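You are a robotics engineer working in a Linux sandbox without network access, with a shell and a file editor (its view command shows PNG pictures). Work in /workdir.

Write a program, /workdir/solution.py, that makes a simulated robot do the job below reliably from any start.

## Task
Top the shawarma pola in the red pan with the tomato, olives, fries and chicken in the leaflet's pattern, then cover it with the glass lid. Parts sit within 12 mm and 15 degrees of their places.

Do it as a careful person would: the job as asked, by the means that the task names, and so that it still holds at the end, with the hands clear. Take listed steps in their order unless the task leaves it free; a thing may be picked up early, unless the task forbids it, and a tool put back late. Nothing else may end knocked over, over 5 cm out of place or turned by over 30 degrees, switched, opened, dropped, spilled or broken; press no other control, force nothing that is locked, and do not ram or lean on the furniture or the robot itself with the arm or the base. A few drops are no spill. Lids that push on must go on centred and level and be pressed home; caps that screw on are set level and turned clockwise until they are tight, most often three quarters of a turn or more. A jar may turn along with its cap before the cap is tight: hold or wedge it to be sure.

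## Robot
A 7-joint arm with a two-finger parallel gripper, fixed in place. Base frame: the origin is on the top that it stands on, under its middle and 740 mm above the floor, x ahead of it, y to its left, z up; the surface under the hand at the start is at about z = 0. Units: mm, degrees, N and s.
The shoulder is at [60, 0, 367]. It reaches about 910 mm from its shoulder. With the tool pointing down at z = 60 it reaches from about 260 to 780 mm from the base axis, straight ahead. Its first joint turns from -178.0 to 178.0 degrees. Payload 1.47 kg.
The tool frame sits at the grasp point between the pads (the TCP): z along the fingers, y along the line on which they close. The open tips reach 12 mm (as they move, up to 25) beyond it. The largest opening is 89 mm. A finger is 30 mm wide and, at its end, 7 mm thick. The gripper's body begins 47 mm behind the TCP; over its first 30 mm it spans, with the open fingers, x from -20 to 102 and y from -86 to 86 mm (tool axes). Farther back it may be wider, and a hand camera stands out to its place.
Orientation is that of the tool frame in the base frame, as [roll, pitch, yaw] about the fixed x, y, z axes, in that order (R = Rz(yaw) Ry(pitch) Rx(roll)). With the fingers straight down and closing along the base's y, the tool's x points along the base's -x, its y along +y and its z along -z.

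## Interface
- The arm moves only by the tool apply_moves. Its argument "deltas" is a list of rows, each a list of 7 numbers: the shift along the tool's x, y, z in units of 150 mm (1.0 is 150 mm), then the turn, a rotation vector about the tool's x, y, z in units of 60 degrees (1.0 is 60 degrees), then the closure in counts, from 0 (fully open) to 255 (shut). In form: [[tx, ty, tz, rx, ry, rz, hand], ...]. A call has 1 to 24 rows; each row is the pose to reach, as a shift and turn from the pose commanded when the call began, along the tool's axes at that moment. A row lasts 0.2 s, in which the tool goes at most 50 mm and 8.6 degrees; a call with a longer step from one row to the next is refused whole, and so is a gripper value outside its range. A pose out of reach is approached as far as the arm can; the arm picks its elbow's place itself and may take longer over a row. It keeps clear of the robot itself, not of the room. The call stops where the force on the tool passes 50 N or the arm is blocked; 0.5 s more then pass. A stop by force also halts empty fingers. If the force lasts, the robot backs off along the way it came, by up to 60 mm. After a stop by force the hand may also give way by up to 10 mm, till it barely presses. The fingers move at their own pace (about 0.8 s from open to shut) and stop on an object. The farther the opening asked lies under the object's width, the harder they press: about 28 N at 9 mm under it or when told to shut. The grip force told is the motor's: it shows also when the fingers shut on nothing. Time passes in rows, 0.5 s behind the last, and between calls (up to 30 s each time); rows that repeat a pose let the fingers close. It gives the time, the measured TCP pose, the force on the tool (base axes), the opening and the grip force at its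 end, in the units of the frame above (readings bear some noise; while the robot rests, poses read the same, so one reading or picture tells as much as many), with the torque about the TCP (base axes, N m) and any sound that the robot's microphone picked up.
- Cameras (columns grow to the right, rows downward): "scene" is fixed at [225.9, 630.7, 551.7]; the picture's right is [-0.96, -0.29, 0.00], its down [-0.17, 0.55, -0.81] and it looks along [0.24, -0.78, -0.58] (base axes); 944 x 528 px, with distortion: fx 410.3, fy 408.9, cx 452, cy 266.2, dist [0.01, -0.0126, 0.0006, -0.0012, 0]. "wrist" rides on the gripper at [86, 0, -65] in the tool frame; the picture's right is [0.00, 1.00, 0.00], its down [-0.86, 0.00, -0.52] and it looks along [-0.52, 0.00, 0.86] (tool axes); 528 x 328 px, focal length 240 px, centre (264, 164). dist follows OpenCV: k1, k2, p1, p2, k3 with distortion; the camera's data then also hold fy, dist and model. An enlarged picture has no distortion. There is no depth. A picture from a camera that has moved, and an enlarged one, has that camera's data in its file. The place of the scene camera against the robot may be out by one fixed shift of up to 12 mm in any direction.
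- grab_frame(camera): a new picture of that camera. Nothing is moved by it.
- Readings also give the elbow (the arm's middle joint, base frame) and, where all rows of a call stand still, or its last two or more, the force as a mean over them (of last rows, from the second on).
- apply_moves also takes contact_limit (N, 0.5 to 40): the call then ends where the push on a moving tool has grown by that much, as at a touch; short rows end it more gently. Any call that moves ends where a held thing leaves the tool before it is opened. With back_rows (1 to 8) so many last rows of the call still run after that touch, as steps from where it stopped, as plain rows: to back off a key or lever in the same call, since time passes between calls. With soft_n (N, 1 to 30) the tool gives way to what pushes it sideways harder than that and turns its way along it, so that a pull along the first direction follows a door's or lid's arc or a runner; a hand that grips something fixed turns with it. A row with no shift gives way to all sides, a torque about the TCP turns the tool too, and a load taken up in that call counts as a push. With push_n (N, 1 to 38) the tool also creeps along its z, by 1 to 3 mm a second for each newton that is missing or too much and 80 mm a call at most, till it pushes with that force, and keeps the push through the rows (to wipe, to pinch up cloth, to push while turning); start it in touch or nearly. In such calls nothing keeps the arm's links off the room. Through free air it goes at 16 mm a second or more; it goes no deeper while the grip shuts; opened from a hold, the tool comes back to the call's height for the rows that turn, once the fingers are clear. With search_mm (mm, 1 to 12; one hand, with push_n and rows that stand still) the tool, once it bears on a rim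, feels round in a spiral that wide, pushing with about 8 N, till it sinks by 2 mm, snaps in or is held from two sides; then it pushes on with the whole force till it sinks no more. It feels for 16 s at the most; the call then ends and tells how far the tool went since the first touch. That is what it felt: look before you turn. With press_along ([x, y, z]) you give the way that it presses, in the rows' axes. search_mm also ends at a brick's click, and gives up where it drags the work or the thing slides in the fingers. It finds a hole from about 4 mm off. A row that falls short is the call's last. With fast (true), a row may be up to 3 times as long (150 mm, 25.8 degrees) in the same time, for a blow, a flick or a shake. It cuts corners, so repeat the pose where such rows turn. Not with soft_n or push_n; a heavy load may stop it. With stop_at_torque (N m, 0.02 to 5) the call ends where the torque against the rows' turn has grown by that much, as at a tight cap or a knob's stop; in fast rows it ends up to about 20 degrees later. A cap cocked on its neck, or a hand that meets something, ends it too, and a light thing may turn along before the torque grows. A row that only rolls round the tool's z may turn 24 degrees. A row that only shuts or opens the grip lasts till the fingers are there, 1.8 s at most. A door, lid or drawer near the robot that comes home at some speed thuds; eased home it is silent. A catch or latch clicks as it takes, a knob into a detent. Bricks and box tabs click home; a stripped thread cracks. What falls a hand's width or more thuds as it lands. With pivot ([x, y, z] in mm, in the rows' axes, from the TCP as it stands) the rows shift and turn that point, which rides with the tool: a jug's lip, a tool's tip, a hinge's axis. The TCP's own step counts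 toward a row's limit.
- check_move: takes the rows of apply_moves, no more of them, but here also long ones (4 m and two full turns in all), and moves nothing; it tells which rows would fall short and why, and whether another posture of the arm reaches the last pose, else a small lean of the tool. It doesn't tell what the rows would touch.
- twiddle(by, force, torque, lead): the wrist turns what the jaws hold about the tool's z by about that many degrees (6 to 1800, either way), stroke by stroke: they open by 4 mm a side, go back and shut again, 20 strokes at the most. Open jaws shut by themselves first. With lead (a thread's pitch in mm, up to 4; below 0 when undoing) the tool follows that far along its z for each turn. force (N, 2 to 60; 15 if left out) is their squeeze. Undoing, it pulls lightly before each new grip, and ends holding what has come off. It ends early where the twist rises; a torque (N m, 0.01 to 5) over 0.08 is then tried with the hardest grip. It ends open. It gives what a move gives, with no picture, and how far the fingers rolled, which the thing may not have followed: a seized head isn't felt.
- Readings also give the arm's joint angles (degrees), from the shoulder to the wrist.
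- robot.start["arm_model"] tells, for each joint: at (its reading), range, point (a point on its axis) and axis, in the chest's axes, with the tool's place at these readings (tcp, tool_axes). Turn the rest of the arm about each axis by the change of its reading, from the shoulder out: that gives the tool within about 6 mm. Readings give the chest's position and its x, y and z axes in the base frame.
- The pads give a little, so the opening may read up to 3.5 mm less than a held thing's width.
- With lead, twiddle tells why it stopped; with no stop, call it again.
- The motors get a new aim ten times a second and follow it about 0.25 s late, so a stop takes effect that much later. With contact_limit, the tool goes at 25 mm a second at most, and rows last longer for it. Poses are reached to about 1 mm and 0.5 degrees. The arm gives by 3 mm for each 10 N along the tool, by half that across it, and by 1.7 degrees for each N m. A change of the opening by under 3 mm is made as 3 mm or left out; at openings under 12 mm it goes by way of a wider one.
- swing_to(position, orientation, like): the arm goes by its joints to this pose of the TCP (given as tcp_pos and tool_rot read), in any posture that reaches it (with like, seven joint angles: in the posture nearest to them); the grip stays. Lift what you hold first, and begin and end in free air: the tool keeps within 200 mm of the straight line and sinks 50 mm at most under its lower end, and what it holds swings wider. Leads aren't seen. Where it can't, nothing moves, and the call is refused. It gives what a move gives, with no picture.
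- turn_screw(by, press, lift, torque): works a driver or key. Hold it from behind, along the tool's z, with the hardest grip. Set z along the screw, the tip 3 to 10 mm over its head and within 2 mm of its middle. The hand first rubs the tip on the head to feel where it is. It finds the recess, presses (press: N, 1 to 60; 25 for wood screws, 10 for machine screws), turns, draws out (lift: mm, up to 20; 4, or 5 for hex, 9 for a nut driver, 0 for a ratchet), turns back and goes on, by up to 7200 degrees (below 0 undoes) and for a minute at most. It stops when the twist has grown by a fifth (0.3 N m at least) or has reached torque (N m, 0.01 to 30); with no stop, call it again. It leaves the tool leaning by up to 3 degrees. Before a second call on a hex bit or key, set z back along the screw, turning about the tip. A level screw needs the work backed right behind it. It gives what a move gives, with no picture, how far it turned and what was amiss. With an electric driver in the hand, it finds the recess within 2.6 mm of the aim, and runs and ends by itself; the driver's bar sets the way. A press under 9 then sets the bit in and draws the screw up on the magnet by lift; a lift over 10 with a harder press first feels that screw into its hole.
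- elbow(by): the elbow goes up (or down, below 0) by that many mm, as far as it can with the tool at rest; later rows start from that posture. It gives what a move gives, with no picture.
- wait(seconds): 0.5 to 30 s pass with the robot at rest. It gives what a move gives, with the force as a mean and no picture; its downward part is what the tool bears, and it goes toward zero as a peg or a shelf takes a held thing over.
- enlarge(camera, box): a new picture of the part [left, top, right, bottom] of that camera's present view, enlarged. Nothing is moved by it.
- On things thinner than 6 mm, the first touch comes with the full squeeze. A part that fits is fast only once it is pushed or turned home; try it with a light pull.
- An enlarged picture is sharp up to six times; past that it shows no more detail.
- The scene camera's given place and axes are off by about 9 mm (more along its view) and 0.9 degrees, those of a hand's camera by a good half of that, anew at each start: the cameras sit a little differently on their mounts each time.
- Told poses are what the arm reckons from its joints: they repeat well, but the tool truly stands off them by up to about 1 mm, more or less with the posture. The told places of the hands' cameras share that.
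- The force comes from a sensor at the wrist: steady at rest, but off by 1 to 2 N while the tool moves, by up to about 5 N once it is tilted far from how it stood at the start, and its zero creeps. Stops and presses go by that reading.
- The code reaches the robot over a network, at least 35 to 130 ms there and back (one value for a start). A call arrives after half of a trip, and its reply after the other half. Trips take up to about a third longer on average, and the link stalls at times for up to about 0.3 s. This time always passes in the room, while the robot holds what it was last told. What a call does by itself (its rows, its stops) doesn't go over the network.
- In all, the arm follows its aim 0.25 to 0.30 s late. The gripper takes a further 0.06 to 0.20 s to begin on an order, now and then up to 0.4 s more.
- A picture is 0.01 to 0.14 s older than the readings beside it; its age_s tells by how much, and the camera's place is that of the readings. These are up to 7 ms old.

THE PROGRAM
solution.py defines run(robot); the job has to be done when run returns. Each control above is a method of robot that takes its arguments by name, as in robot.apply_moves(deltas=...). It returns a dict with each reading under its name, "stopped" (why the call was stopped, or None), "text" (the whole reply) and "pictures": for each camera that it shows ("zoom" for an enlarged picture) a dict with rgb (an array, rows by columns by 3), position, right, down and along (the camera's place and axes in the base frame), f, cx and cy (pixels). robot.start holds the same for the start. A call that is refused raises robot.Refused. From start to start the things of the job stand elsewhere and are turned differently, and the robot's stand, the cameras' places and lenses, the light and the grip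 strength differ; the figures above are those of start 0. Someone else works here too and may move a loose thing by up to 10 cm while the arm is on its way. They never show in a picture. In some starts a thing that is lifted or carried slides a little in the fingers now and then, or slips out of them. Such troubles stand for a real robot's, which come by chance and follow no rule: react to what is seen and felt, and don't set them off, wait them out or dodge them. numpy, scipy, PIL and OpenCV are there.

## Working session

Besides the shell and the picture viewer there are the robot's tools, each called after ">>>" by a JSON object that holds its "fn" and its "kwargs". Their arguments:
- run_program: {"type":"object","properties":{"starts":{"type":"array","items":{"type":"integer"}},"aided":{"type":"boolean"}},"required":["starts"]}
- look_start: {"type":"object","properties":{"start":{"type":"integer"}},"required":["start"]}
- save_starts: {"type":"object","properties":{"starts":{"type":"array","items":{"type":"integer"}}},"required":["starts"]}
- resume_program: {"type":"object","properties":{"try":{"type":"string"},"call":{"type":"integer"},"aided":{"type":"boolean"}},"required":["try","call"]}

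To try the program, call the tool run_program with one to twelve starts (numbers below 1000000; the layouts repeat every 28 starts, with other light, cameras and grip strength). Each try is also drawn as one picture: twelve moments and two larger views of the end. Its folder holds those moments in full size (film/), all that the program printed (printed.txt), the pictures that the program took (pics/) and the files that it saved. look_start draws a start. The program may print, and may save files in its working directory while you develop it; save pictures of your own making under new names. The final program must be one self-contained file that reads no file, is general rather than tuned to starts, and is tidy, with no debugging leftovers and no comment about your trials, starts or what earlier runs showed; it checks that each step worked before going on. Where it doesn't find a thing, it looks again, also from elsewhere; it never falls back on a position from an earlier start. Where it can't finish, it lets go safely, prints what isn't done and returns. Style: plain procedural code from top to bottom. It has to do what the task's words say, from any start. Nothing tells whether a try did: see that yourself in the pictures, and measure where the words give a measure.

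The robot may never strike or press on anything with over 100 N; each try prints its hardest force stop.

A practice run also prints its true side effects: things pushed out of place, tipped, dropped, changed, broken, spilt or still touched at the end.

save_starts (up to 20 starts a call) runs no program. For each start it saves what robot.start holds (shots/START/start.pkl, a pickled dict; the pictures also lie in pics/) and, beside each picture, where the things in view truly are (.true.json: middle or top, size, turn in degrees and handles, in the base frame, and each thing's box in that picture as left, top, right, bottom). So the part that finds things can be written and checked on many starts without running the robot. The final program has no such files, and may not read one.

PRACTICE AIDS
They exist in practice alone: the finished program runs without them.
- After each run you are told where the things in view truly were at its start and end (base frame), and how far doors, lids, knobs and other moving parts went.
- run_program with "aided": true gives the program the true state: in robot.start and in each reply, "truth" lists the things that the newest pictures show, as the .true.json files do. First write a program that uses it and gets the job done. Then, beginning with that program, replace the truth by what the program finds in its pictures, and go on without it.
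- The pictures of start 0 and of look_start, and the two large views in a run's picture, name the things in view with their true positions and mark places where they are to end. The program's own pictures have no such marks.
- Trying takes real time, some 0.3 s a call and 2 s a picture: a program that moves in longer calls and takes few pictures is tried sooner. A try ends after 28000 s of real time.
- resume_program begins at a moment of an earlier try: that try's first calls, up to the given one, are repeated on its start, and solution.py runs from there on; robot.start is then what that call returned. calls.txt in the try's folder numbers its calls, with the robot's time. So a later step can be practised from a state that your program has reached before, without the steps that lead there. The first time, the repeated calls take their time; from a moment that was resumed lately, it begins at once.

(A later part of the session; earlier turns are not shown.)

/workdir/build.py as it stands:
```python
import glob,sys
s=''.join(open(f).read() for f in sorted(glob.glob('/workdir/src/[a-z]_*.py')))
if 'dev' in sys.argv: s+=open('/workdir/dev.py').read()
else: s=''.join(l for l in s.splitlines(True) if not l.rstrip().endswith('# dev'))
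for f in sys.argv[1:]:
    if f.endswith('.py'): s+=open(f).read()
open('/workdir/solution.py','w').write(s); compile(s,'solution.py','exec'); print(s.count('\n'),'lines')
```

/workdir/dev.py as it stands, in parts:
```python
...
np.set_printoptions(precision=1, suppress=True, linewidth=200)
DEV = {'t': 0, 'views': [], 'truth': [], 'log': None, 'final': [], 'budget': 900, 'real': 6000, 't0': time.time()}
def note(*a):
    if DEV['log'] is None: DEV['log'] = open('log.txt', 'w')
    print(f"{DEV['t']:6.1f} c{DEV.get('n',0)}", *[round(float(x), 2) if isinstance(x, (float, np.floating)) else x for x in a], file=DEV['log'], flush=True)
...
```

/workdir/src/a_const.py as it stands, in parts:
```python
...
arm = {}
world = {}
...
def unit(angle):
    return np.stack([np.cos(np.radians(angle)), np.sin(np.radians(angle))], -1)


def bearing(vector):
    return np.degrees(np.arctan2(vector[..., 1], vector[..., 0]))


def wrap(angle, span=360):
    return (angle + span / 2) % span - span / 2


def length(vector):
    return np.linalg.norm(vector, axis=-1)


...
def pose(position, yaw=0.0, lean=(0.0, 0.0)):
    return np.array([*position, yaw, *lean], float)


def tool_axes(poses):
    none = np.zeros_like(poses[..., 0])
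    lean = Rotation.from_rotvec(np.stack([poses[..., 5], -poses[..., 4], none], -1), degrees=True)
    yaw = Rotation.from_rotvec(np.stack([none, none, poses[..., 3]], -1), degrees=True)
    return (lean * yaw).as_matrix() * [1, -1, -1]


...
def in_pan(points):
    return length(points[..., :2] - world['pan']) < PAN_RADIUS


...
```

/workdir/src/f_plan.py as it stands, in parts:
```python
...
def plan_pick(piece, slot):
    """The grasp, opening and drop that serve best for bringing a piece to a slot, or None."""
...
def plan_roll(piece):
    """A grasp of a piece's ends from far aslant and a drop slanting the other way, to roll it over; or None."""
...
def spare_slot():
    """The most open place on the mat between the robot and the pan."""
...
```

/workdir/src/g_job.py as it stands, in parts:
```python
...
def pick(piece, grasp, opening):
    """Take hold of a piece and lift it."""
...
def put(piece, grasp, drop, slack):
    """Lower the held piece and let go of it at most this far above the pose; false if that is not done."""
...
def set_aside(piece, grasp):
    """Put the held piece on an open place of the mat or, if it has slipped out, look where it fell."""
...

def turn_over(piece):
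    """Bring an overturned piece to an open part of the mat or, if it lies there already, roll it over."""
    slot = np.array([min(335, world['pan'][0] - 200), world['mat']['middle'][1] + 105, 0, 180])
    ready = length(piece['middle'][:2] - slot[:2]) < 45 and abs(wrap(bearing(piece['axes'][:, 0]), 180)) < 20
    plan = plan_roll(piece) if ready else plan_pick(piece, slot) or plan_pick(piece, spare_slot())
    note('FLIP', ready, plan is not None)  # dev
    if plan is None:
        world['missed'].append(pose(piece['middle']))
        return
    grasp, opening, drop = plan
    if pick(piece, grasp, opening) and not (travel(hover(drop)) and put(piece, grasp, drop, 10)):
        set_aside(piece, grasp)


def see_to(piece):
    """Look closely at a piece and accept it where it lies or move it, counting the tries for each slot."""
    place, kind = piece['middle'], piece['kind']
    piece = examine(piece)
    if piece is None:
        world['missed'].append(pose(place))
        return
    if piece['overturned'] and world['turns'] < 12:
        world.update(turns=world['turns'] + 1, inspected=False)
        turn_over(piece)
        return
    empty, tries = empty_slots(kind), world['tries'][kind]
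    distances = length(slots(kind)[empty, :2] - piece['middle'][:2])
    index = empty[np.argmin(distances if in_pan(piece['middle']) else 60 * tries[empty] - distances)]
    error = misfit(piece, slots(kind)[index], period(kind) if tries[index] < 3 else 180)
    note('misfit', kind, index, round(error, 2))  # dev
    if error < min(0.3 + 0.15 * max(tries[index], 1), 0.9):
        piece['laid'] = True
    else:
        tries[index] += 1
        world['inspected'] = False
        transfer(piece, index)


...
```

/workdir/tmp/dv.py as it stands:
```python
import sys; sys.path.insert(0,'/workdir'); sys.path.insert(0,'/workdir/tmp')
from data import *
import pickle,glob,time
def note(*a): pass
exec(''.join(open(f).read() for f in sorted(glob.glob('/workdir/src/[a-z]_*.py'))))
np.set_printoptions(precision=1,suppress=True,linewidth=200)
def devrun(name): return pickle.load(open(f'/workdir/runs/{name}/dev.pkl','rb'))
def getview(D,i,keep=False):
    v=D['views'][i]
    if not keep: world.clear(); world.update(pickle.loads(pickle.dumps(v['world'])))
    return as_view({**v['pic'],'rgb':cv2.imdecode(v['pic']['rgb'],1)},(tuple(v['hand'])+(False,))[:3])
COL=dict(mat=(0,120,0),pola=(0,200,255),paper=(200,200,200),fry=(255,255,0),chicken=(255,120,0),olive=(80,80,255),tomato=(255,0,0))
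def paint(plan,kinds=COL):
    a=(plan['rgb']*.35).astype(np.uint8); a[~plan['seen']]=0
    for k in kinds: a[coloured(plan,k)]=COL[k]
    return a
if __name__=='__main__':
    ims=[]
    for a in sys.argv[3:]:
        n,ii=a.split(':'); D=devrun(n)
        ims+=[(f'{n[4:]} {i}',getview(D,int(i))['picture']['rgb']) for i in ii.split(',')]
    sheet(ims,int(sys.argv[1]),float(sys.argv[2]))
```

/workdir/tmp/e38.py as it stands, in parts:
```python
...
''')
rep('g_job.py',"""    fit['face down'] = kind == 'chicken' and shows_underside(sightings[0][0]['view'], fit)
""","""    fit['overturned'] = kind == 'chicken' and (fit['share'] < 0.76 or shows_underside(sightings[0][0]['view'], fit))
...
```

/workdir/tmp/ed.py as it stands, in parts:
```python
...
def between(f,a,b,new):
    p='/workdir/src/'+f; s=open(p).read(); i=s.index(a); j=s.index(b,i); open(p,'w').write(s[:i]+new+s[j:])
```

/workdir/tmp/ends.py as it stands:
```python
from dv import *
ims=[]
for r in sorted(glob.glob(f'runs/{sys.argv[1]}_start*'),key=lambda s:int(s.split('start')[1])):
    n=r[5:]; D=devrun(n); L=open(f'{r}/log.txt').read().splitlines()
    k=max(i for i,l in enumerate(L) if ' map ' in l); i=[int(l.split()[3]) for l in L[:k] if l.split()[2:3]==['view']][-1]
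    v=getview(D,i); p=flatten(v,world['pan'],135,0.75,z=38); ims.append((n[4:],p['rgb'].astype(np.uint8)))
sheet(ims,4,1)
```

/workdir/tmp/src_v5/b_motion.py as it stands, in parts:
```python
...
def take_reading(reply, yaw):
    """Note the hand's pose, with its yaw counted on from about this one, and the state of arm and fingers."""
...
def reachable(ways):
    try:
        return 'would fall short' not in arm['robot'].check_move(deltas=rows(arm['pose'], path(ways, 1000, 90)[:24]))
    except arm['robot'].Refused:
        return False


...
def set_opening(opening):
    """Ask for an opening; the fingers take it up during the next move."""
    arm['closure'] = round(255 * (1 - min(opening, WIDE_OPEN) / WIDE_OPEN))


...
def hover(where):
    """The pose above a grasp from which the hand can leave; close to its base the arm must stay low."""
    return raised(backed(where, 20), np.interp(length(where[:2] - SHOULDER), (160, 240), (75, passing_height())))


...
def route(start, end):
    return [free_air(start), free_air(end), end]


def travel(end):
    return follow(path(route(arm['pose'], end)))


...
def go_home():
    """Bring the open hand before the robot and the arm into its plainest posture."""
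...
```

```bash
cd /workdir && cat > tmp/air.py <<'EOF'

def job(robot):
    joints = robot.start['joint angles']
    arm.update(robot=robot, closure=0, overhang=0)
    take_reading(robot.start, joints[0] + joints[2] - joints[6] - joints[4] * np.cos(np.radians(joints[5])))
    world.update({'leaflet': None, 'lid': None})
    for x, y, way in ((310, 60, -75), (310, 60, -60), (335, 60, -75), (335, 70, -60), (335, 70, -45)):
        go_home(); set_opening(45)
        grasp, drop = (pose((x, y, 18), way, lean * unit(way)) for lean in (62, -38))
        for where in (grasp, drop): where[:3] -= tool_axes(where) @ (-11, 0, 19.4)
        drop[2] = 41
        ways = route(arm['pose'], hover(grasp)) + [grasp, hover(grasp)] + route(hover(grasp), hover(drop)) + [drop]
        out = [reachable(ways)]
        for where in (grasp, drop):
            out += [travel(hover(where)), np.round(arm['joints']).astype(int).tolist()]
        print(x, y, way, *out)
    go_home()
EOF
python3 build.py dev tmp/air.py
```

```text
1538 lines
```

>>> {"fn": "run_program", "kwargs": {"starts": [84]}}

```text
start 84: the program ran to its end; ended at 70 s after 27 calls; force stops 0; side effects: none; picture: runs/027_start84/film.png
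truly, at the start (base frame, mm): red nonstick pan middle [553.0, -45.0, 38.0], turned -180.0 degrees; glass lid middle [843.0, -108.0, 40.0], turned 91.0 degrees; french fry middle [290.0, -327.0, 6.0], turned 123.0 degrees; chicken piece middle [383.0, 1.0, 18.0], turned -154.0 degrees; olive ring middle [413.0, 70.0, 15.0], turned 0.0 degrees; french fry middle [223.0, -180.0, 16.0], turned -175.0 degrees; chicken piece middle [273.0, -43.0, 18.0], turned 165.0 degrees; olive ring middle [362.0, -50.0, 15.0], turned -62.0 degrees; french fry middle [328.0, -138.0, 16.0], turned -179.0 degrees; chicken piece middle [198.0, -43.0, 18.0], turned 176.0 degrees; olive ring middle [313.0, 70.0, 15.0], turned 0.0 degrees; french fry middle [237.0, -144.0, 16.0], turned 177.0 degrees; chicken piece middle [271.0, 157.0, 8.0], turned -152.0 degrees; olive ring middle [250.0, 71.0, 15.0], turned 160.0 degrees; french fry middle [328.0, -96.0, 16.0], turned -176.0 degrees; chicken piece middle [273.0, 11.0, 18.0], turned -178.0 degrees
truly, at the end (base frame, mm): red nonstick pan middle [553.0, -45.0, 38.0], turned -180.0 degrees; glass lid middle [843.0, -108.0, 40.0], turned 91.0 degrees; french fry middle [290.0, -327.0, 6.0], turned 123.0 degrees; chicken piece middle [383.0, 1.0, 18.0], turned -154.0 degrees; olive ring middle [413.0, 70.0, 15.0], turned 0.0 degrees; french fry middle [223.0, -180.0, 16.0], turned -175.0 degrees; chicken piece middle [273.0, -43.0, 18.0], turned 165.0 degrees; olive ring middle [362.0, -50.0, 15.0], turned -62.0 degrees; french fry middle [328.0, -138.0, 16.0], turned -179.0 degrees; chicken piece middle [198.0, -43.0, 18.0], turned 176.0 degrees; olive ring middle [313.0, 70.0, 15.0], turned 0.0 degrees; french fry middle [237.0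, -144.0, 16.0], turned 177.0 degrees; chicken piece middle [271.0, 157.0, 8.0], turned -152.0 degrees; olive ring middle [250.0, 71.0, 15.0], turned 160.0 degrees; french fry middle [328.0, -96.0, 16.0], turned -176.0 degrees; chicken piece middle [273.0, 11.0, 18.0], turned -178.0 degrees
310 60 -75 True True [35, 27, 20, 142, -52, 76, 176] True [5, 9, -20, 154, 48, 51, 18]
310 60 -60 True True [47, 22, 12, 151, -60, 70, 175] True [3, 12, -15, 148, 38, 55, 16]
335 60 -75 True True [25, 30, 26, 139, -57, 80, 175] True [-15, 11, 1, 150, 44, 49, 22]
335 70 -60 True True [33, 26, 24, 147, -65, 75, 176] True [-20, 15, 10, 144, 33, 52, 22]
335 70 -45 True True [68, 20, -7, 157, -71, 61, 175] True [4, 18, -10, 138, 31, 60, 15]
```

```bash
cd /workdir/tmp && cat > e40.py <<'EOF'
from ed import *
between('g_job.py','def turn_over','def see_to','''def turn_over(piece):
    """Bring an overturned piece to an open part of the mat or, if it lies there already, roll it on by a side."""
    slot = np.array([min(335, world['pan'][0] - 200), world['mat']['middle'][1] + 105, 0, 180])
    if length(piece['middle'][:2] - slot[:2]) < 45 and abs(wrap(bearing(piece['axes'][:, 0]), 180)) < 15:
        go_home()
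        plan = plan_roll(piece)
    else:
        plan = plan_pick(piece, slot) or (plan_pick(piece, spare_slot()) if in_pan(piece['middle']) else None)
    note('FLIP', plan is not None)  # dev
    if plan is None:
        world['missed'].append(pose(piece['middle']))
        return
    grasp, opening, drop = plan
    if pick(piece, grasp, opening) and not (travel(hover(drop)) and put(piece, grasp, drop, 10)):
        set_aside(piece, grasp)


''')
EOF
python3 e40.py; cd ..; sed -i "s/'budget': 900, 'real': 6000/'budget': 1100, 'real': 8000/" dev.py; python3 build.py dev; awk 'length>120 && !/# dev$/' src/*.py; cat tmp/an.py
```

```text
1524 lines
import sys,re,glob
for d in sys.argv[1:]:
  for r in sorted(glob.glob(f'/workdir/runs/{d}*')):
    L=open(r+'/log.txt').read().splitlines(); print('==',r.split('/')[-1],L[-1][:70],'| picks',sum(' gripped' in l for l in L),'homes',sum(' home ' in l for l in L),'2views',sum('two views' in l for l in L))
    for l in L:
        bad=re.search(r'MISSED|BLOCKED|LOST|NO PLAN|SEARCH|REFIND|Traceback|left the tool|PUSH|FLIP',l)
        m=re.search(r'misfit (\w+) (\d) ([\d.]+)',l)
        if m and .45<float(m[3])<3: bad=1
        m=re.search(r'  move (.*) off \[([^\]]*)\]',l)
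        if m and ('as much a' not in m[1] and max(abs(float(x)) for x in m[2].split())>5): bad=1
        if bad: print(re.sub(r'\s+',' ',l)[:190])
```

>>> {"fn": "run_program", "kwargs": {"starts": [140,146,158,88,89,85,87,107,86,108,94,99], "aided": true}}

```text
start 140: the program ran to its end; ended at 660 s after 502 calls; force stops 0; side effects: none; picture: runs/028_start140/film.png
truly, at the start (base frame, mm): red nonstick pan middle [553.0, -45.0, 38.0], turned -180.0 degrees; glass lid middle [843.0, -108.0, 40.0], turned 91.0 degrees; french fry middle [290.0, -327.0, 6.0], turned 123.0 degrees; chicken piece middle [383.0, 1.0, 18.0], turned -154.0 degrees; olive ring middle [413.0, 70.0, 15.0], turned 0.0 degrees; french fry middle [223.0, -180.0, 16.0], turned -175.0 degrees; chicken piece middle [273.0, -43.0, 18.0], turned 165.0 degrees; olive ring middle [362.0, -50.0, 15.0], turned -62.0 degrees; french fry middle [328.0, -138.0, 16.0], turned -179.0 degrees; chicken piece middle [198.0, -43.0, 18.0], turned 176.0 degrees; olive ring middle [313.0, 70.0, 15.0], turned 0.0 degrees; french fry middle [237.0, -144.0, 16.0], turned 177.0 degrees; chicken piece middle [271.0, 157.0, 8.0], turned -152.0 degrees; olive ring middle [250.0, 71.0, 15.0], turned 160.0 degrees; french fry middle [328.0, -96.0, 16.0], turned -176.0 degrees; chicken piece middle [273.0, 11.0, 18.0], turned -178.0 degrees
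truly, at the end (base frame, mm): red nonstick pan middle [553.0, -45.0, 38.0], turned 180.0 degrees; glass lid middle [554.0, -44.0, 89.0], turned 91.0 degrees; french fry middle [494.0, -79.0, 36.0], turned -150.0 degrees; chicken piece middle [641.0, -44.0, 38.0], turned 91.0 degrees; olive ring middle [577.0, -86.0, 35.0], turned -1.0 degrees; french fry middle [494.0, -12.0, 36.0], turned 150.0 degrees; olive ring middle [601.0, -44.0, 35.0], turned -63.0 degrees; french fry middle [612.0, -78.0, 36.0], turned 150.0 degrees; chicken piece middle [464.0, -44.0, 38.0], turned -90.0 degrees; olive ring middle [577.0, -2.0, 35.0], turned 0.0 degrees; french fry middle [553.0, 23.0, 36.0], turned -90.0 degrees; chicken piece middle [510.0, -121.0, 38.0], turned -30.0 degrees; olive ring middle [528.0, -87.0, 35.0], turned 159.0 degrees; french fry middle [612.0, -11.0, 36.0], turned -150.0 degrees; chicken piece middle [598.0, 31.0, 38.0], turned 150.0 degrees; olive ring middle [529.0, -1.0, 35.0], turned 152.0 degrees
laid {'tomato': 1, 'olive': 6, 'fry': 5, 'chicken': 6} t 615.4
The pola is topped and covered.

start 146: the program ran to its end; ended at 695 s after 511 calls; force stops 0; side effects: none; picture: runs/028_start146/film.png
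truly, at the start (base frame, mm): red nonstick pan middle [553.0, -45.0, 38.0], turned -180.0 degrees; glass lid middle [886.0, -42.0, 40.0], turned 180.0 degrees; french fry middle [243.0, -270.0, 6.0], turned -1.0 degrees; chicken piece middle [385.0, 7.0, 18.0], turned 176.0 degrees; olive ring middle [413.0, 70.0, 15.0], turned 0.0 degrees; french fry middle [223.0, -180.0, 16.0], turned -175.0 degrees; chicken piece middle [273.0, -43.0, 18.0], turned 165.0 degrees; olive ring middle [377.0, 65.0, 15.0], turned 137.0 degrees; french fry middle [328.0, -138.0, 16.0], turned -179.0 degrees; chicken piece middle [211.0, -31.0, 18.0], turned -20.0 degrees; olive ring middle [300.0, 96.0, 15.0], turned -30.0 degrees; french fry middle [223.0, -138.0, 16.0], turned -177.0 degrees; chicken piece middle [400.0, 160.0, 8.0], turned -7.0 degrees; olive ring middle [245.0, 12.0, 15.0], turned -1.0 degrees; french fry middle [328.0, -96.0, 16.0], turned -176.0 degrees; chicken piece middle [290.0, 22.0, 18.0], turned 26.0 degrees
truly, at the end (base frame, mm): red nonstick pan middle [617.0, -46.0, 38.0], turned 180.0 degrees; glass lid middle [616.0, -44.0, 89.0], turned 180.0 degrees; french fry middle [558.0, -79.0, 36.0], turned 30.0 degrees; chicken piece middle [705.0, -47.0, 38.0], turned 91.0 degrees; olive ring middle [665.0, -46.0, 35.0], turned 0.0 degrees; french fry middle [558.0, -12.0, 36.0], turned 150.0 degrees; chicken piece middle [660.0, 29.0, 38.0], turned 149.0 degrees; olive ring middle [642.0, -88.0, 35.0], turned 135.0 degrees; french fry middle [675.0, -80.0, 36.0], turned 150.0 degrees; chicken piece middle [574.0, -125.0, 38.0], turned -31.0 degrees; olive ring middle [641.0, -4.0, 35.0], turned -30.0 degrees; french fry middle [616.0, -114.0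, 36.0], turned 90.0 degrees; chicken piece middle [528.0, -45.0, 38.0], turned -90.0 degrees; olive ring middle [593.0, -90.0, 35.0], turned 0.0 degrees; french fry middle [675.0, -12.0, 36.0], turned -150.0 degrees; chicken piece middle [659.0, -122.0, 38.0], turned 29.0 degrees
laid {'tomato': 1, 'olive': 6, 'fry': 5, 'chicken': 6} t 660.6
The pola is topped and covered.

start 158: the program ran to its end; ended at 692 s after 532 calls; force stops 0; side effects: none; picture: runs/028_start158/film.png
truly, at the start (base frame, mm): red nonstick pan middle [553.0, -45.0, 38.0], turned -180.0 degrees; glass lid middle [872.0, 3.0, 40.0], turned -3.0 degrees; french fry middle [275.0, -240.0, 6.0], turned -18.0 degrees; chicken piece middle [367.0, 123.0, 18.0], turned -89.0 degrees; olive ring middle [378.0, 83.0, 15.0], turned 90.0 degrees; french fry middle [223.0, -180.0, 16.0], turned -175.0 degrees; chicken piece middle [298.0, -20.0, 18.0], turned 161.0 degrees; olive ring middle [402.0, -53.0, 15.0], turned 41.0 degrees; french fry middle [328.0, -138.0, 16.0], turned -179.0 degrees; chicken piece middle [222.0, -32.0, 18.0], turned -152.0 degrees; olive ring middle [305.0, 94.0, 15.0], turned -12.0 degrees; french fry middle [223.0, -138.0, 16.0], turned -177.0 degrees; chicken piece middle [243.0, 159.0, 8.0], turned 6.0 degrees; olive ring middle [263.0, 82.0, 15.0], turned 0.0 degrees; french fry middle [328.0, -96.0, 16.0], turned -176.0 degrees; chicken piece middle [313.0, 28.0, 18.0], turned 164.0 degrees
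truly, at the end (base frame, mm): red nonstick pan middle [553.0, -45.0, 38.0], turned 180.0 degrees; glass lid middle [553.0, -46.0, 89.0], turned -4.0 degrees; french fry middle [494.0, -10.0, 36.0], turned -30.0 degrees; french fry middle [494.0, -80.0, 36.0], turned -150.0 degrees; chicken piece middle [463.0, -43.0, 38.0], turned -90.0 degrees; olive ring middle [602.0, -45.0, 35.0], turned 44.0 degrees; french fry middle [611.0, -79.0, 36.0], turned 150.0 degrees; chicken piece middle [596.0, 32.0, 38.0], turned 150.0 degrees; olive ring middle [577.0, -2.0, 35.0], turned -12.0 degrees; french fry middle [553.0, -114.0, 36.0], turned 90.0 degrees; chicken piece middle [509.0, 32.0, 38.0], turned -149.0 degrees; olive ring middle [529.0, -89.0, 35.0], turned 0.0 degrees; french fry middle [611.0, -12.0, 36.0], turned -150.0 degrees; chicken piece middle [641.0, -44.0, 38.0], turned 90.0 degrees; olive ring middle [528.0, -2.0, 35.0], turned 0.0 degrees; french fry middle [552.0, 23.0, 36.0], turned 90.0 degrees
laid {'tomato': 1, 'olive': 6, 'fry': 6, 'chicken': 6} t 656.4
The pola is topped and covered.

start 88: the program ran to its end; ended at 669 s after 535 calls; force stops 0; side effects: none; picture: runs/028_start88/film.png
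truly, at the start (base frame, mm): red nonstick pan middle [553.0, -45.0, 38.0], turned -180.0 degrees; glass lid middle [898.0, -85.0, 40.0], turned -4.0 degrees; french fry middle [294.0, -362.0, 6.0], turned 172.0 degrees; chicken piece middle [393.0, -75.0, 18.0], turned -1.0 degrees; olive ring middle [389.0, 139.0, 9.0], turned -178.0 degrees; french fry middle [223.0, -180.0, 16.0], turned -175.0 degrees; chicken piece middle [273.0, -43.0, 18.0], turned 165.0 degrees; olive ring middle [402.0, -14.0, 15.0], turned 64.0 degrees; french fry middle [328.0, -138.0, 16.0], turned -179.0 degrees; chicken piece middle [198.0, -43.0, 18.0], turned 176.0 degrees; olive ring middle [334.0, 89.0, 15.0], turned -10.0 degrees; french fry middle [223.0, -138.0, 16.0], turned -177.0 degrees; chicken piece middle [379.0, 30.0, 18.0], turned -168.0 degrees; olive ring middle [263.0, 82.0, 15.0], turned 0.0 degrees; french fry middle [332.0, -41.0, 16.0], turned 48.0 degrees; chicken piece middle [273.0, 11.0, 18.0], turned -178.0 degrees
truly, at the end (base frame, mm): red nonstick pan middle [553.0, -45.0, 38.0], turned -180.0 degrees; glass lid middle [552.0, -46.0, 89.0], turned -4.0 degrees; french fry middle [494.0, -79.0, 36.0], turned -150.0 degrees; chicken piece middle [464.0, -44.0, 38.0], turned -90.0 degrees; olive ring middle [527.0, -87.0, 35.0], turned 133.0 degrees; french fry middle [496.0, -12.0, 36.0], turned 150.0 degrees; chicken piece middle [596.0, -121.0, 38.0], turned 29.0 degrees; olive ring middle [601.0, -45.0, 35.0], turned 62.0 degrees; french fry middle [612.0, -11.0, 36.0], turned -150.0 degrees; chicken piece middle [507.0, 30.0, 38.0], turned -150.0 degrees; olive ring middle [577.0, -88.0, 35.0], turned -12.0 degrees; french fry middle [552.0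, -112.0, 36.0], turned -90.0 degrees; chicken piece middle [640.0, -44.0, 38.0], turned 90.0 degrees; olive ring middle [577.0, -2.0, 35.0], turned -1.0 degrees; french fry middle [609.0, -79.0, 36.0], turned -30.0 degrees; chicken piece middle [597.0, 31.0, 38.0], turned 150.0 degrees
laid {'tomato': 1, 'olive': 6, 'fry': 5, 'chicken': 6} t 633.6
The pola is topped and covered.

start 89: the program ran to its end; ended at 616 s after 451 calls; force stops 0; side effects: none; picture: runs/028_start89/film.png
truly, at the start (base frame, mm): red nonstick pan middle [553.0, -45.0, 38.0], turned -180.0 degrees; glass lid middle [843.0, -65.0, 40.0], turned 180.0 degrees; french fry middle [289.0, -306.0, 6.0], turned 100.0 degrees; chicken piece middle [348.0, -43.0, 18.0], turned -180.0 degrees; olive ring middle [322.0, 134.0, 9.0], turned 0.0 degrees; french fry middle [249.0, -189.0, 16.0], turned -149.0 degrees; chicken piece middle [273.0, -43.0, 18.0], turned 165.0 degrees; olive ring middle [392.0, -46.0, 15.0], turned -98.0 degrees; french fry middle [328.0, -138.0, 16.0], turned -179.0 degrees; chicken piece middle [198.0, -43.0, 18.0], turned 176.0 degrees; olive ring middle [313.0, 70.0, 15.0], turned 0.0 degrees; french fry middle [223.0, -138.0, 16.0], turned -177.0 degrees; chicken piece middle [348.0, 11.0, 18.0], turned 168.0 degrees; olive ring middle [216.0, 120.0, 15.0], turned 168.0 degrees; french fry middle [328.0, -96.0, 16.0], turned -176.0 degrees; chicken piece middle [273.0, 11.0, 18.0], turned -178.0 degrees
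truly, at the end (base frame, mm): red nonstick pan middle [553.0, -45.0, 38.0], turned 180.0 degrees; glass lid middle [553.0, -44.0, 89.0], turned -179.0 degrees; french fry middle [495.0, -78.0, 36.0], turned -150.0 degrees; chicken piece middle [641.0, -45.0, 38.0], turned 90.0 degrees; olive ring middle [530.0, -87.0, 35.0], turned -85.0 degrees; french fry middle [553.0, -113.0, 36.0], turned -90.0 degrees; chicken piece middle [597.0, 32.0, 38.0], turned 150.0 degrees; olive ring middle [602.0, -44.0, 35.0], turned -99.0 degrees; french fry middle [612.0, -78.0, 36.0], turned 150.0 degrees; chicken piece middle [507.0, 33.0, 38.0], turned -149.0 degrees; olive ring middle [577.0, -86.0, 35.0], turned -1.0 degrees; french fry middle [493.0, -10.0, 36.0], turned 150.0 degrees; chicken piece middle [597.0, -120.0, 38.0], turned 30.0 degrees; olive ring middle [529.0, -1.0, 35.0], turned 166.0 degrees; french fry middle [611.0, -11.0, 36.0], turned -150.0 degrees; chicken piece middle [509.0, -120.0, 38.0], turned -29.0 degrees
laid {'tomato': 1, 'olive': 5, 'fry': 5, 'chicken': 6} t 576.6
The pola is topped and covered.

start 85: the program ran to its end; ended at 594 s after 515 calls; force stops 0; side effects: none; picture: runs/028_start85/film.png
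truly, at the start (base frame, mm): red nonstick pan middle [553.0, -45.0, 38.0], turned -180.0 degrees; glass lid middle [843.0, -65.0, 40.0], turned 180.0 degrees; french fry middle [357.0, -207.0, 16.0], turned -152.0 degrees; chicken piece middle [393.0, -73.0, 18.0], turned 14.0 degrees; olive ring middle [349.0, -41.0, 15.0], turned 1.0 degrees; french fry middle [223.0, -180.0, 16.0], turned -175.0 degrees; chicken piece middle [288.0, -27.0, 18.0], turned -5.0 degrees; olive ring middle [397.0, 22.0, 15.0], turned -58.0 degrees; french fry middle [328.0, -138.0, 16.0], turned -179.0 degrees; chicken piece middle [214.0, -42.0, 18.0], turned 62.0 degrees; olive ring middle [273.0, 73.0, 15.0], turned 169.0 degrees; french fry middle [223.0, -138.0, 16.0], turned -177.0 degrees; chicken piece middle [394.0, -30.0, 18.0], turned -172.0 degrees; olive ring middle [264.0, 116.0, 15.0], turned -60.0 degrees; french fry middle [328.0, -96.0, 16.0], turned -176.0 degrees; chicken piece middle [322.0, 60.0, 18.0], turned -110.0 degrees
truly, at the end (base frame, mm): red nonstick pan middle [553.0, -45.0, 38.0], turned 180.0 degrees; glass lid middle [552.0, -46.0, 89.0], turned 179.0 degrees; french fry middle [552.0, 23.0, 36.0], turned -90.0 degrees; chicken piece middle [596.0, 31.0, 38.0], turned 150.0 degrees; olive ring middle [577.0, -88.0, 35.0], turned 15.0 degrees; french fry middle [493.0, -79.0, 36.0], turned -150.0 degrees; chicken piece middle [508.0, -121.0, 38.0], turned -30.0 degrees; olive ring middle [601.0, -45.0, 35.0], turned -58.0 degrees; french fry middle [611.0, -79.0, 36.0], turned 150.0 degrees; chicken piece middle [510.0, 31.0, 38.0], turned -150.0 degrees; olive ring middle [578.0, -3.0, 35.0], turned 166.0 degrees; french fry middle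 [494.0, -11.0, 36.0], turned 150.0 degrees; chicken piece middle [642.0, -46.0, 38.0], turned 90.0 degrees; olive ring middle [528.0, -88.0, 35.0], turned -60.0 degrees; french fry middle [611.0, -12.0, 36.0], turned -150.0 degrees; olive ring middle [529.0, -2.0, 35.0], turned -22.0 degrees
laid {'tomato': 1, 'olive': 6, 'fry': 5, 'chicken': 6} t 554.7
The pola is topped and covered.

start 87: the program ran to its end; ended at 915 s after 791 calls; force stops 0; side effects: none; picture: runs/028_start87/film.png
truly, at the start (base frame, mm): red nonstick pan middle [553.0, -45.0, 38.0], turned -180.0 degrees; glass lid middle [891.0, -67.0, 40.0], turned 175.0 degrees; french fry middle [244.0, -281.0, 6.0], turned -89.0 degrees; chicken piece middle [290.0, 120.0, 18.0], turned 169.0 degrees; olive ring middle [219.0, 133.0, 10.0], turned 176.0 degrees; french fry middle [223.0, -180.0, 16.0], turned -175.0 degrees; chicken piece middle [273.0, -43.0, 18.0], turned 165.0 degrees; olive ring middle [394.0, -45.0, 15.0], turned -149.0 degrees; french fry middle [306.0, -150.0, 16.0], turned 138.0 degrees; chicken piece middle [198.0, -43.0, 18.0], turned 176.0 degrees; olive ring middle [313.0, 70.0, 15.0], turned 0.0 degrees; french fry middle [223.0, -138.0, 16.0], turned -177.0 degrees; chicken piece middle [382.0, 33.0, 18.0], turned 11.0 degrees; olive ring middle [263.0, 82.0, 15.0], turned 0.0 degrees; french fry middle [328.0, -96.0, 16.0], turned -176.0 degrees; chicken piece middle [286.0, 25.0, 18.0], turned 96.0 degrees
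truly, at the end (base frame, mm): red nonstick pan middle [553.0, -45.0, 38.0], turned -180.0 degrees; glass lid middle [554.0, -47.0, 89.0], turned 175.0 degrees; french fry middle [492.0, -78.0, 36.0], turned 29.0 degrees; chicken piece middle [510.0, 31.0, 38.0], turned -150.0 degrees; olive ring middle [528.0, -3.0, 35.0], turned 165.0 degrees; french fry middle [493.0, -10.0, 36.0], turned 150.0 degrees; chicken piece middle [595.0, 32.0, 38.0], turned 150.0 degrees; olive ring middle [601.0, -44.0, 35.0], turned -150.0 degrees; french fry middle [612.0, -77.0, 36.0], turned 150.0 degrees; chicken piece middle [466.0, -43.0, 38.0], turned -91.0 degrees; olive ring middle [575.0, -88.0, 35.0], turned 25.0 degrees; french fry middle [551.0, -110.0, 36.0], turned 90.0 degrees; chicken piece middle [642.0, -46.0, 38.0], turned 90.0 degrees; olive ring middle [577.0, -2.0, 35.0], turned -1.0 degrees; french fry middle [609.0, -10.0, 36.0], turned -150.0 degrees; olive ring middle [525.0, -85.0, 35.0], turned 0.0 degrees
laid {'tomato': 1, 'olive': 6, 'fry': 6, 'chicken': 6} t 884.0
The pola is topped and covered.

start 107: the program ran to its end; ended at 567 s after 451 calls; force stops 0; side effects: none; picture: runs/028_start107/film.png
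truly, at the start (base frame, mm): red nonstick pan middle [553.0, -45.0, 38.0], turned -180.0 degrees; glass lid middle [843.0, -65.0, 40.0], turned 180.0 degrees; french fry middle [295.0, -290.0, 6.0], turned -87.0 degrees; chicken piece middle [396.0, 21.0, 18.0], turned 67.0 degrees; olive ring middle [376.0, 79.0, 15.0], turned -138.0 degrees; french fry middle [229.0, -194.0, 16.0], turned 58.0 degrees; chicken piece middle [273.0, -43.0, 18.0], turned 165.0 degrees; olive ring middle [396.0, -69.0, 15.0], turned 145.0 degrees; french fry middle [328.0, -138.0, 16.0], turned -179.0 degrees; chicken piece middle [201.0, -57.0, 18.0], turned 82.0 degrees; olive ring middle [301.0, 74.0, 15.0], turned 134.0 degrees; french fry middle [223.0, -138.0, 16.0], turned -177.0 degrees; chicken piece middle [345.0, -35.0, 18.0], turned -38.0 degrees; olive ring middle [217.0, 101.0, 15.0], turned -111.0 degrees; french fry middle [328.0, -96.0, 16.0], turned -176.0 degrees; chicken piece middle [273.0, 11.0, 18.0], turned -178.0 degrees
truly, at the end (base frame, mm): red nonstick pan middle [553.0, -45.0, 38.0], turned 180.0 degrees; glass lid middle [552.0, -44.0, 89.0], turned -179.0 degrees; french fry middle [496.0, -78.0, 36.0], turned -150.0 degrees; chicken piece middle [641.0, -47.0, 38.0], turned 90.0 degrees; olive ring middle [577.0, -88.0, 35.0], turned -135.0 degrees; french fry middle [493.0, -11.0, 36.0], turned 150.0 degrees; chicken piece middle [598.0, 31.0, 38.0], turned 150.0 degrees; olive ring middle [602.0, -44.0, 35.0], turned 143.0 degrees; french fry middle [612.0, -80.0, 36.0], turned 150.0 degrees; chicken piece middle [509.0, 30.0, 38.0], turned -151.0 degrees; olive ring middle [577.0, -2.0, 35.0], turned 135.0 degrees; french fry middle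 [552.0, -114.0, 36.0], turned 90.0 degrees; chicken piece middle [597.0, -122.0, 38.0], turned 30.0 degrees; olive ring middle [529.0, -2.0, 35.0], turned -108.0 degrees; french fry middle [611.0, -11.0, 36.0], turned -150.0 degrees; chicken piece middle [509.0, -122.0, 38.0], turned -30.0 degrees
laid {'tomato': 1, 'olive': 6, 'fry': 6, 'chicken': 6} t 533.6
The pola is topped and covered.

start 86: the program ran to its end; ended at 621 s after 494 calls; force stops 0; side effects: none; picture: runs/028_start86/film.png
truly, at the start (base frame, mm): red nonstick pan middle [553.0, -95.0, 38.0], turned -180.0 degrees; glass lid middle [872.0, -45.0, 40.0], turned 90.0 degrees; french fry middle [221.0, -334.0, 6.0], turned -121.0 degrees; chicken piece middle [348.0, -93.0, 18.0], turned -180.0 degrees; olive ring middle [281.0, 83.0, 10.0], turned -166.0 degrees; french fry middle [223.0, -230.0, 16.0], turned -175.0 degrees; chicken piece middle [273.0, -93.0, 18.0], turned 165.0 degrees; olive ring middle [401.0, 84.0, 10.0], turned -51.0 degrees; french fry middle [328.0, -188.0, 16.0], turned -179.0 degrees; chicken piece middle [198.0, -93.0, 18.0], turned 176.0 degrees; olive ring middle [323.0, 30.0, 15.0], turned -48.0 degrees; french fry middle [223.0, -188.0, 16.0], turned -177.0 degrees; chicken piece middle [382.0, -36.0, 18.0], turned -30.0 degrees; olive ring middle [263.0, 32.0, 15.0], turned 0.0 degrees; french fry middle [328.0, -146.0, 16.0], turned -176.0 degrees; chicken piece middle [296.0, -31.0, 18.0], turned -126.0 degrees
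truly, at the end (base frame, mm): red nonstick pan middle [553.0, -95.0, 38.0], turned -180.0 degrees; glass lid middle [553.0, -94.0, 89.0], turned 90.0 degrees; french fry middle [495.0, -129.0, 36.0], turned -150.0 degrees; chicken piece middle [599.0, -170.0, 38.0], turned 30.0 degrees; olive ring middle [528.0, -138.0, 35.0], turned -165.0 degrees; french fry middle [496.0, -62.0, 36.0], turned 150.0 degrees; chicken piece middle [507.0, -171.0, 38.0], turned -30.0 degrees; olive ring middle [576.0, -137.0, 35.0], turned -57.0 degrees; french fry middle [612.0, -130.0, 36.0], turned 150.0 degrees; chicken piece middle [464.0, -94.0, 38.0], turned -90.0 degrees; olive ring middle [602.0, -95.0, 35.0], turned -49.0 degrees; french fry middle [553.0, -162.0, 36.0], turned 90.0 degrees; chicken piece middle [641.0, -94.0, 38.0], turned 90.0 degrees; olive ring middle [576.0, -53.0, 35.0], turned 0.0 degrees; french fry middle [553.0, -30.0, 36.0], turned -90.0 degrees; chicken piece middle [596.0, -20.0, 38.0], turned 150.0 degrees
laid {'tomato': 1, 'olive': 6, 'fry': 6, 'chicken': 6} t 581.1
The pola is topped and covered.

start 108: the program ran to its end; ended at 626 s after 451 calls; force stops 0; side effects: none; picture: runs/028_start108/film.png
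truly, at the start (base frame, mm): red nonstick pan middle [559.0, -44.0, 38.0], turned -179.0 degrees; glass lid middle [906.0, 2.0, 40.0], turned 176.0 degrees; french fry middle [296.0, -219.0, 16.0], turned -60.0 degrees; chicken piece middle [354.0, -45.0, 18.0], turned -179.0 degrees; french fry middle [221.0, -191.0, 16.0], turned 142.0 degrees; chicken piece middle [279.0, 99.0, 18.0], turned -87.0 degrees; olive ring middle [388.0, 121.0, 15.0], turned 171.0 degrees; french fry middle [335.0, -140.0, 16.0], turned -178.0 degrees; chicken piece middle [204.0, -47.0, 18.0], turned 176.0 degrees; olive ring middle [317.0, 68.0, 15.0], turned 1.0 degrees; french fry middle [230.0, -141.0, 16.0], turned -176.0 degrees; chicken piece middle [339.0, 134.0, 13.0], turned -170.0 degrees; olive ring middle [214.0, 101.0, 15.0], turned -11.0 degrees; french fry middle [281.0, -107.0, 16.0], turned -89.0 degrees; chicken piece middle [278.0, 8.0, 18.0], turned -178.0 degrees; olive ring middle [217.0, 67.0, 15.0], turned 1.0 degrees
truly, at the end (base frame, mm): red nonstick pan middle [559.0, -44.0, 38.0], turned -179.0 degrees; glass lid middle [557.0, -45.0, 89.0], turned 175.0 degrees; french fry middle [559.0, 25.0, 36.0], turned -89.0 degrees; chicken piece middle [646.0, -44.0, 38.0], turned 91.0 degrees; olive ring middle [510.0, -46.0, 35.0], turned 23.0 degrees; french fry middle [498.0, -82.0, 36.0], turned -149.0 degrees; chicken piece middle [602.0, 31.0, 38.0], turned 150.0 degrees; french fry middle [616.0, -12.0, 36.0], turned -150.0 degrees; chicken piece middle [515.0, 31.0, 38.0], turned -149.0 degrees; olive ring middle [607.0, -44.0, 35.0], turned 1.0 degrees; french fry middle [498.0, -11.0, 36.0], turned 151.0 degrees; chicken piece middle [518.0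, -120.0, 38.0], turned -30.0 degrees; olive ring middle [534.0, -89.0, 35.0], turned -8.0 degrees; french fry middle [619.0, -80.0, 36.0], turned 151.0 degrees; olive ring middle [583.0, -3.0, 35.0], turned 1.0 degrees; french fry middle [559.0, -114.0, 36.0], turned 90.0 degrees
laid {'tomato': 1, 'olive': 6, 'fry': 5, 'chicken': 6} t 583.4
The pola is topped and covered.

start 94: the program ran to its end; ended at 569 s after 465 calls; force stops 0; side effects: none; picture: runs/028_start94/film.png
truly, at the start (base frame, mm): red nonstick pan middle [553.0, -45.0, 38.0], turned -180.0 degrees; glass lid middle [873.0, 27.0, 40.0], turned 79.0 degrees; french fry middle [306.0, -199.0, 16.0], turned -112.0 degrees; chicken piece middle [373.0, 122.0, 18.0], turned -75.0 degrees; olive ring middle [341.0, 30.0, 15.0], turned -117.0 degrees; french fry middle [223.0, -180.0, 16.0], turned -175.0 degrees; chicken piece middle [273.0, -43.0, 18.0], turned 165.0 degrees; olive ring middle [328.0, 112.0, 15.0], turned -162.0 degrees; french fry middle [328.0, -138.0, 16.0], turned -179.0 degrees; chicken piece middle [220.0, -46.0, 18.0], turned 39.0 degrees; olive ring middle [316.0, -9.0, 15.0], turned -162.0 degrees; french fry middle [223.0, -138.0, 16.0], turned -177.0 degrees; chicken piece middle [396.0, 4.0, 18.0], turned -120.0 degrees; olive ring middle [266.0, 51.0, 15.0], turned 140.0 degrees; french fry middle [328.0, -96.0, 16.0], turned -176.0 degrees; chicken piece middle [273.0, 11.0, 18.0], turned -178.0 degrees
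truly, at the end (base frame, mm): red nonstick pan middle [553.0, -45.0, 38.0], turned 180.0 degrees; glass lid middle [552.0, -44.0, 89.0], turned 79.0 degrees; french fry middle [552.0, 25.0, 36.0], turned -90.0 degrees; chicken piece middle [597.0, -122.0, 38.0], turned 31.0 degrees; olive ring middle [576.0, -2.0, 35.0], turned -104.0 degrees; french fry middle [491.0, -79.0, 36.0], turned -150.0 degrees; chicken piece middle [595.0, 32.0, 38.0], turned 150.0 degrees; olive ring middle [527.0, -87.0, 35.0], turned -162.0 degrees; french fry middle [610.0, -78.0, 36.0], turned 150.0 degrees; chicken piece middle [508.0, 31.0, 38.0], turned -151.0 degrees; olive ring middle [576.0, -88.0, 35.0], turned -164.0 degrees; french fry middle [495.0, -12.0, 36.0], turned 150.0 degrees; chicken piece middle [641.0, -46.0, 38.0], turned 90.0 degrees; olive ring middle [601.0, -44.0, 35.0], turned 136.0 degrees; french fry middle [612.0, -11.0, 36.0], turned -150.0 degrees; chicken piece middle [507.0, -120.0, 38.0], turned -30.0 degrees
laid {'tomato': 1, 'olive': 6, 'fry': 4, 'chicken': 6} t 526.4
The pola is topped and covered.

start 99: the program ran to its end; ended at 585 s after 474 calls; force stops 0; side effects: none; picture: runs/028_start99/film.png
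truly, at the start (base frame, mm): red nonstick pan middle [553.0, -45.0, 38.0], turned -180.0 degrees; glass lid middle [843.0, -65.0, 40.0], turned 180.0 degrees; french fry middle [294.0, -286.0, 6.0], turned 102.0 degrees; chicken piece middle [362.0, 68.0, 18.0], turned -63.0 degrees; olive ring middle [392.0, -21.0, 15.0], turned 113.0 degrees; french fry middle [223.0, -180.0, 16.0], turned -175.0 degrees; chicken piece middle [306.0, -57.0, 18.0], turned 179.0 degrees; olive ring middle [401.0, -78.0, 15.0], turned -15.0 degrees; french fry middle [328.0, -138.0, 16.0], turned -179.0 degrees; chicken piece middle [198.0, -43.0, 18.0], turned 176.0 degrees; olive ring middle [309.0, 108.0, 15.0], turned 77.0 degrees; french fry middle [223.0, -138.0, 16.0], turned -177.0 degrees; chicken piece middle [358.0, 121.0, 18.0], turned 158.0 degrees; olive ring middle [214.0, 115.0, 15.0], turned 90.0 degrees; french fry middle [328.0, -96.0, 16.0], turned -176.0 degrees; chicken piece middle [279.0, 31.0, 18.0], turned -125.0 degrees
truly, at the end (base frame, mm): red nonstick pan middle [552.0, -45.0, 38.0], turned 180.0 degrees; glass lid middle [552.0, -45.0, 89.0], turned 180.0 degrees; french fry middle [490.0, -11.0, 36.0], turned 150.0 degrees; french fry middle [493.0, -81.0, 36.0], turned -150.0 degrees; chicken piece middle [642.0, -45.0, 38.0], turned 90.0 degrees; olive ring middle [602.0, -45.0, 35.0], turned -15.0 degrees; french fry middle [611.0, -78.0, 36.0], turned 150.0 degrees; chicken piece middle [510.0, 31.0, 38.0], turned -149.0 degrees; olive ring middle [526.0, -88.0, 35.0], turned 77.0 degrees; french fry middle [553.0, -112.0, 36.0], turned 90.0 degrees; chicken piece middle [509.0, -121.0, 38.0], turned -31.0 degrees; olive ring middle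 [505.0, -46.0, 35.0], turned 90.0 degrees; french fry middle [611.0, -12.0, 36.0], turned -150.0 degrees; chicken piece middle [599.0, 29.0, 38.0], turned 150.0 degrees; olive ring middle [527.0, 0.0, 35.0], turned 0.0 degrees; french fry middle [554.0, 20.0, 36.0], turned 90.0 degrees
laid {'tomato': 1, 'olive': 6, 'fry': 6, 'chicken': 6} t 549.7
The pola is topped and covered.
```

```bash
cd /workdir && python3 tmp/an.py 028 | cut -c1-170 && python3 tmp/ends.py 028
```

```text
== 028_start107  566.6 c451 real 3265.16 cpu 55.02 | picks 20 homes 4 2views 0
 273.1 c209 move to [ 219. -100.4 91.8 3.1 -0.3 6.9] off [-0.5 -0.3 -8. 0. 0. 0. ] F [-0.1, -0.2, 0.2] J [-50.0, -8.2, 24.7, 178.9, 39.3, 15.1, -67.4]
 558.0 c441 move stopped in row 16: the force on the tool changed by as much to [543.5 -44. 109.1 -4.7 39.9 -3.3] off [-0.4 0.8 15.6 0.4 0.1 0.3] F [-0.7, 0.0, -2.7] J [-
== 028_start108  625.0 c451 real 3518.26 cpu 61.93 | picks 20 homes 7 2views 3
 611.5 c439 move stopped in row 14: the force on the tool changed by as much to [551.5 -45.1 109.1 0.2 40. 0.1] off [ 0.3 0.9 19. -0.1 0.1 -0.4] F [0.5, 0.4, -2.1] J [-46
== 028_start140  658.8 c502 real 3816.34 cpu 57.74 | picks 23 homes 9 2views 0
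 439.4 c335 FLIP True
 462.6 c350 FLIP True
 490.8 c365 FLIP True
 641.9 c490 move stopped in row 16: the force on the tool changed by as much to [543.9 -44. 109.1 -7.9 39.6 -5.5] off [ 0.5 0.2 14.3 0. 0.1 0.1] F [-0.2, 0.1, -1.6] J [-4
== 028_start146  693.7 c511 real 3844.66 cpu 56.51 | picks 23 homes 8 2views 2
 60.9 c39 REFIND PAN [ -0.2 -1.2 11.7 0.1 0.2 -0. 616.2 -45.6] 90.0
 71.9 c45 REFIND PAN [ 0.4 -1.3 11.6 0. 0.1 -0. 616.3 -46.1] 90.0
 443.1 c332 FLIP True
 466.0 c346 FLIP False
 575.5 c429 FLIP True
 604.5 c444 FLIP True
 685.0 c501 move stopped in row 16: the force on the tool changed by as much to [606.7 -44.1 109.1 -2.9 39.9 -2.1] off [ 0. -0.2 14.9 -0.1 0.4 0.1] F [1.0, 0.2, -3.2] J [
== 028_start158  690.7 c532 real 3896.64 cpu 63.9 | picks 23 homes 9 2views 1
 118.9 c100 move stopped in row 1: the arm was blocked (arm near the robot's to [262.1 82.2 36.2 -90. 0. 0. ] off [ 0.3 0.3 57.7 -0.1 -0.2 0. ] F [-0.1, -0.1, 0.2] J [-2.
 118.9 c100 MISSED
 125.8 c118 NO PLAN
 442.2 c349 move stopped in row 2: the arm was blocked (arm near the robot's to [299.2 -19.8 35.9 -21. 0. 0. ] off [-0.3 -1.1 59.5 0.3 -0. -0. ] F [-0.3, -0.2, 0.1] J [-4
 442.2 c349 MISSED
 513.3 c402 FLIP True
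 538.4 c417 FLIP True
 565.9 c432 FLIP True
 677.8 c522 move stopped in row 16: the force on the tool changed by as much to [544.2 -45.1 109.1 0.1 40. 0.1] off [-0.3 -1. 15. -0.2 0. 0.3] F [-0.5, -0.1, -2.3] J [-15
== 028_start85  592.6 c515 real 3457.12 cpu 60.11 | picks 22 homes 7 2views 0
 190.8 c146 move stopped in row 9: the held thing left the tool; the commande to [502.7 -45.4 108. -30. 0. 0. ] off [ 0.7 0.4 -1.1 0.4 -0.4 0.2] F [-0.3, -0.2, 0.2] J [11
 190.8 c146 LOST [503.4 -45. 106.9 -29.6 -0.4 0.2]
 205.8 c175 misfit olive 1 2.68
 459.7 c393 MISSED
 579.6 c505 move stopped in row 15: the force on the tool changed by as much to [542.5 -44.6 109.1 -4.7 39.9 -3.3] off [-0.4 0.3 15.1 -0.3 -0.1 -0.3] F [0.0, -0.3, -2.4] 
== 028_start86  619.5 c494 real 3552.2 cpu 60.56 | picks 21 homes 8 2views 2
 242.2 c176 MISSED
 604.6 c482 move stopped in row 16: the force on the tool changed by as much to [544.5 -94.9 109.1 -3.2 39.9 -2.2] off [ 0.2 0.7 14.6 -0.3 0.4 0. ] F [-0.4, -0.7, -2.7] J
== 028_start87  914.6 c791 real 5398.61 cpu 162.52 | picks 26 homes 6 2views 2
 163.8 c128 MISSED
 219.8 c166 BLOCKED
 442.0 c350 REFIND PAN [ 1.8 -3. -12.8 -0.7 0.3 1. 551.6 -43.7] 89.5
 542.0 c461 BLOCKED
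 593.1 c507 REFIND PAN [ 1.6 -3.2 -12.5 -0.7 0.3 1. 552.2 -43.9] 89.5
 608.2 c513 SEARCH tomato
 626.5 c548 misfit olive 3 2.4
 668.7 c569 misfit olive 3 1.24
 769.8 c638 REFIND PAN [ 1.6 -3.3 -12.4 -0.6 0.3 1. 552.7 -44.5] 89.5
 906.3 c781 move stopped in row 15: the force on the tool changed by as much to [543. -46.7 109.1 -4.5 39.9 -3.1] off [ 0.6 0.2 16.2 0.5 0.1 0.5] F [-0.4, 0.1, -4.0] J [-
== 028_start88  668.1 c535 real 3739.58 cpu 75.67 | picks 22 homes 8 2views 1
 133.1 c100 misfit olive 2 0.49
 401.5 c302 REFIND PAN [ -3.7 -5. -6.6 -0.1 -0.3 0.1 552. -44.1] 90.0
 600.6 c472 move stopped in row 5: the held thing left the tool; the commande to [391.6 -69.9 108. 0. 0. -7.1] off [ -0.7 1. -10. 0. 0. 0. ] F [0.5, 0.2, 0.3] J [-7.4, 7.
 600.6 c472 LOST [390.9 -68.9 98. 0. 0. -7.1]
 660.0 c525 move stopped in row 15: the force on the tool changed by as much to [542.4 -45.2 109.1 -5.7 39.8 -4. ] off [ 0.5 0.4 15. 0.2 0.2 -0.1] F [0.9, 2.6, -1.6] J [-
== 028_start89  615.4 c451 real 3412.75 cpu 62.0 | picks 20 homes 8 2views 2
 606.0 c441 move stopped in row 16: the force on the tool changed by as much to [542.7 -43.4 109.1 -4.7 39.9 -3.2] off [-0.4 0.2 14.8 0.3 0.2 0.2] F [-0.3, -0.1, -4.1] J 
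== 028_start94  567.3 c465 real 3282.56 cpu 62.22 | picks 21 homes 4 2views 1
 59.7 c45 MISSED
 528.2 c433 SEARCH fry
 554.6 c455 move stopped in row 15: the force on the tool changed by as much to [540.9 -43. 109.1 1.9 40. 1.3] off [ 1.2 -1. 15.2 -0.2 0.1 -0. ] F [-0.9, -2.1, -3.0] J [-
== 028_start99  583.8 c474 real 3435.92 cpu 54.97 | picks 21 homes 7 2views 1
 442.0 c359 misfit chicken 2 0.92
 572.9 c462 move stopped in row 16: the force on the tool changed by as much to [542.8 -43.4 109.1 -4.6 39.9 -3.2] off [ 0.1 -0.3 14.6 -0.3 -0. -0.4] F [-1.1, -0.6, -3.8]
```

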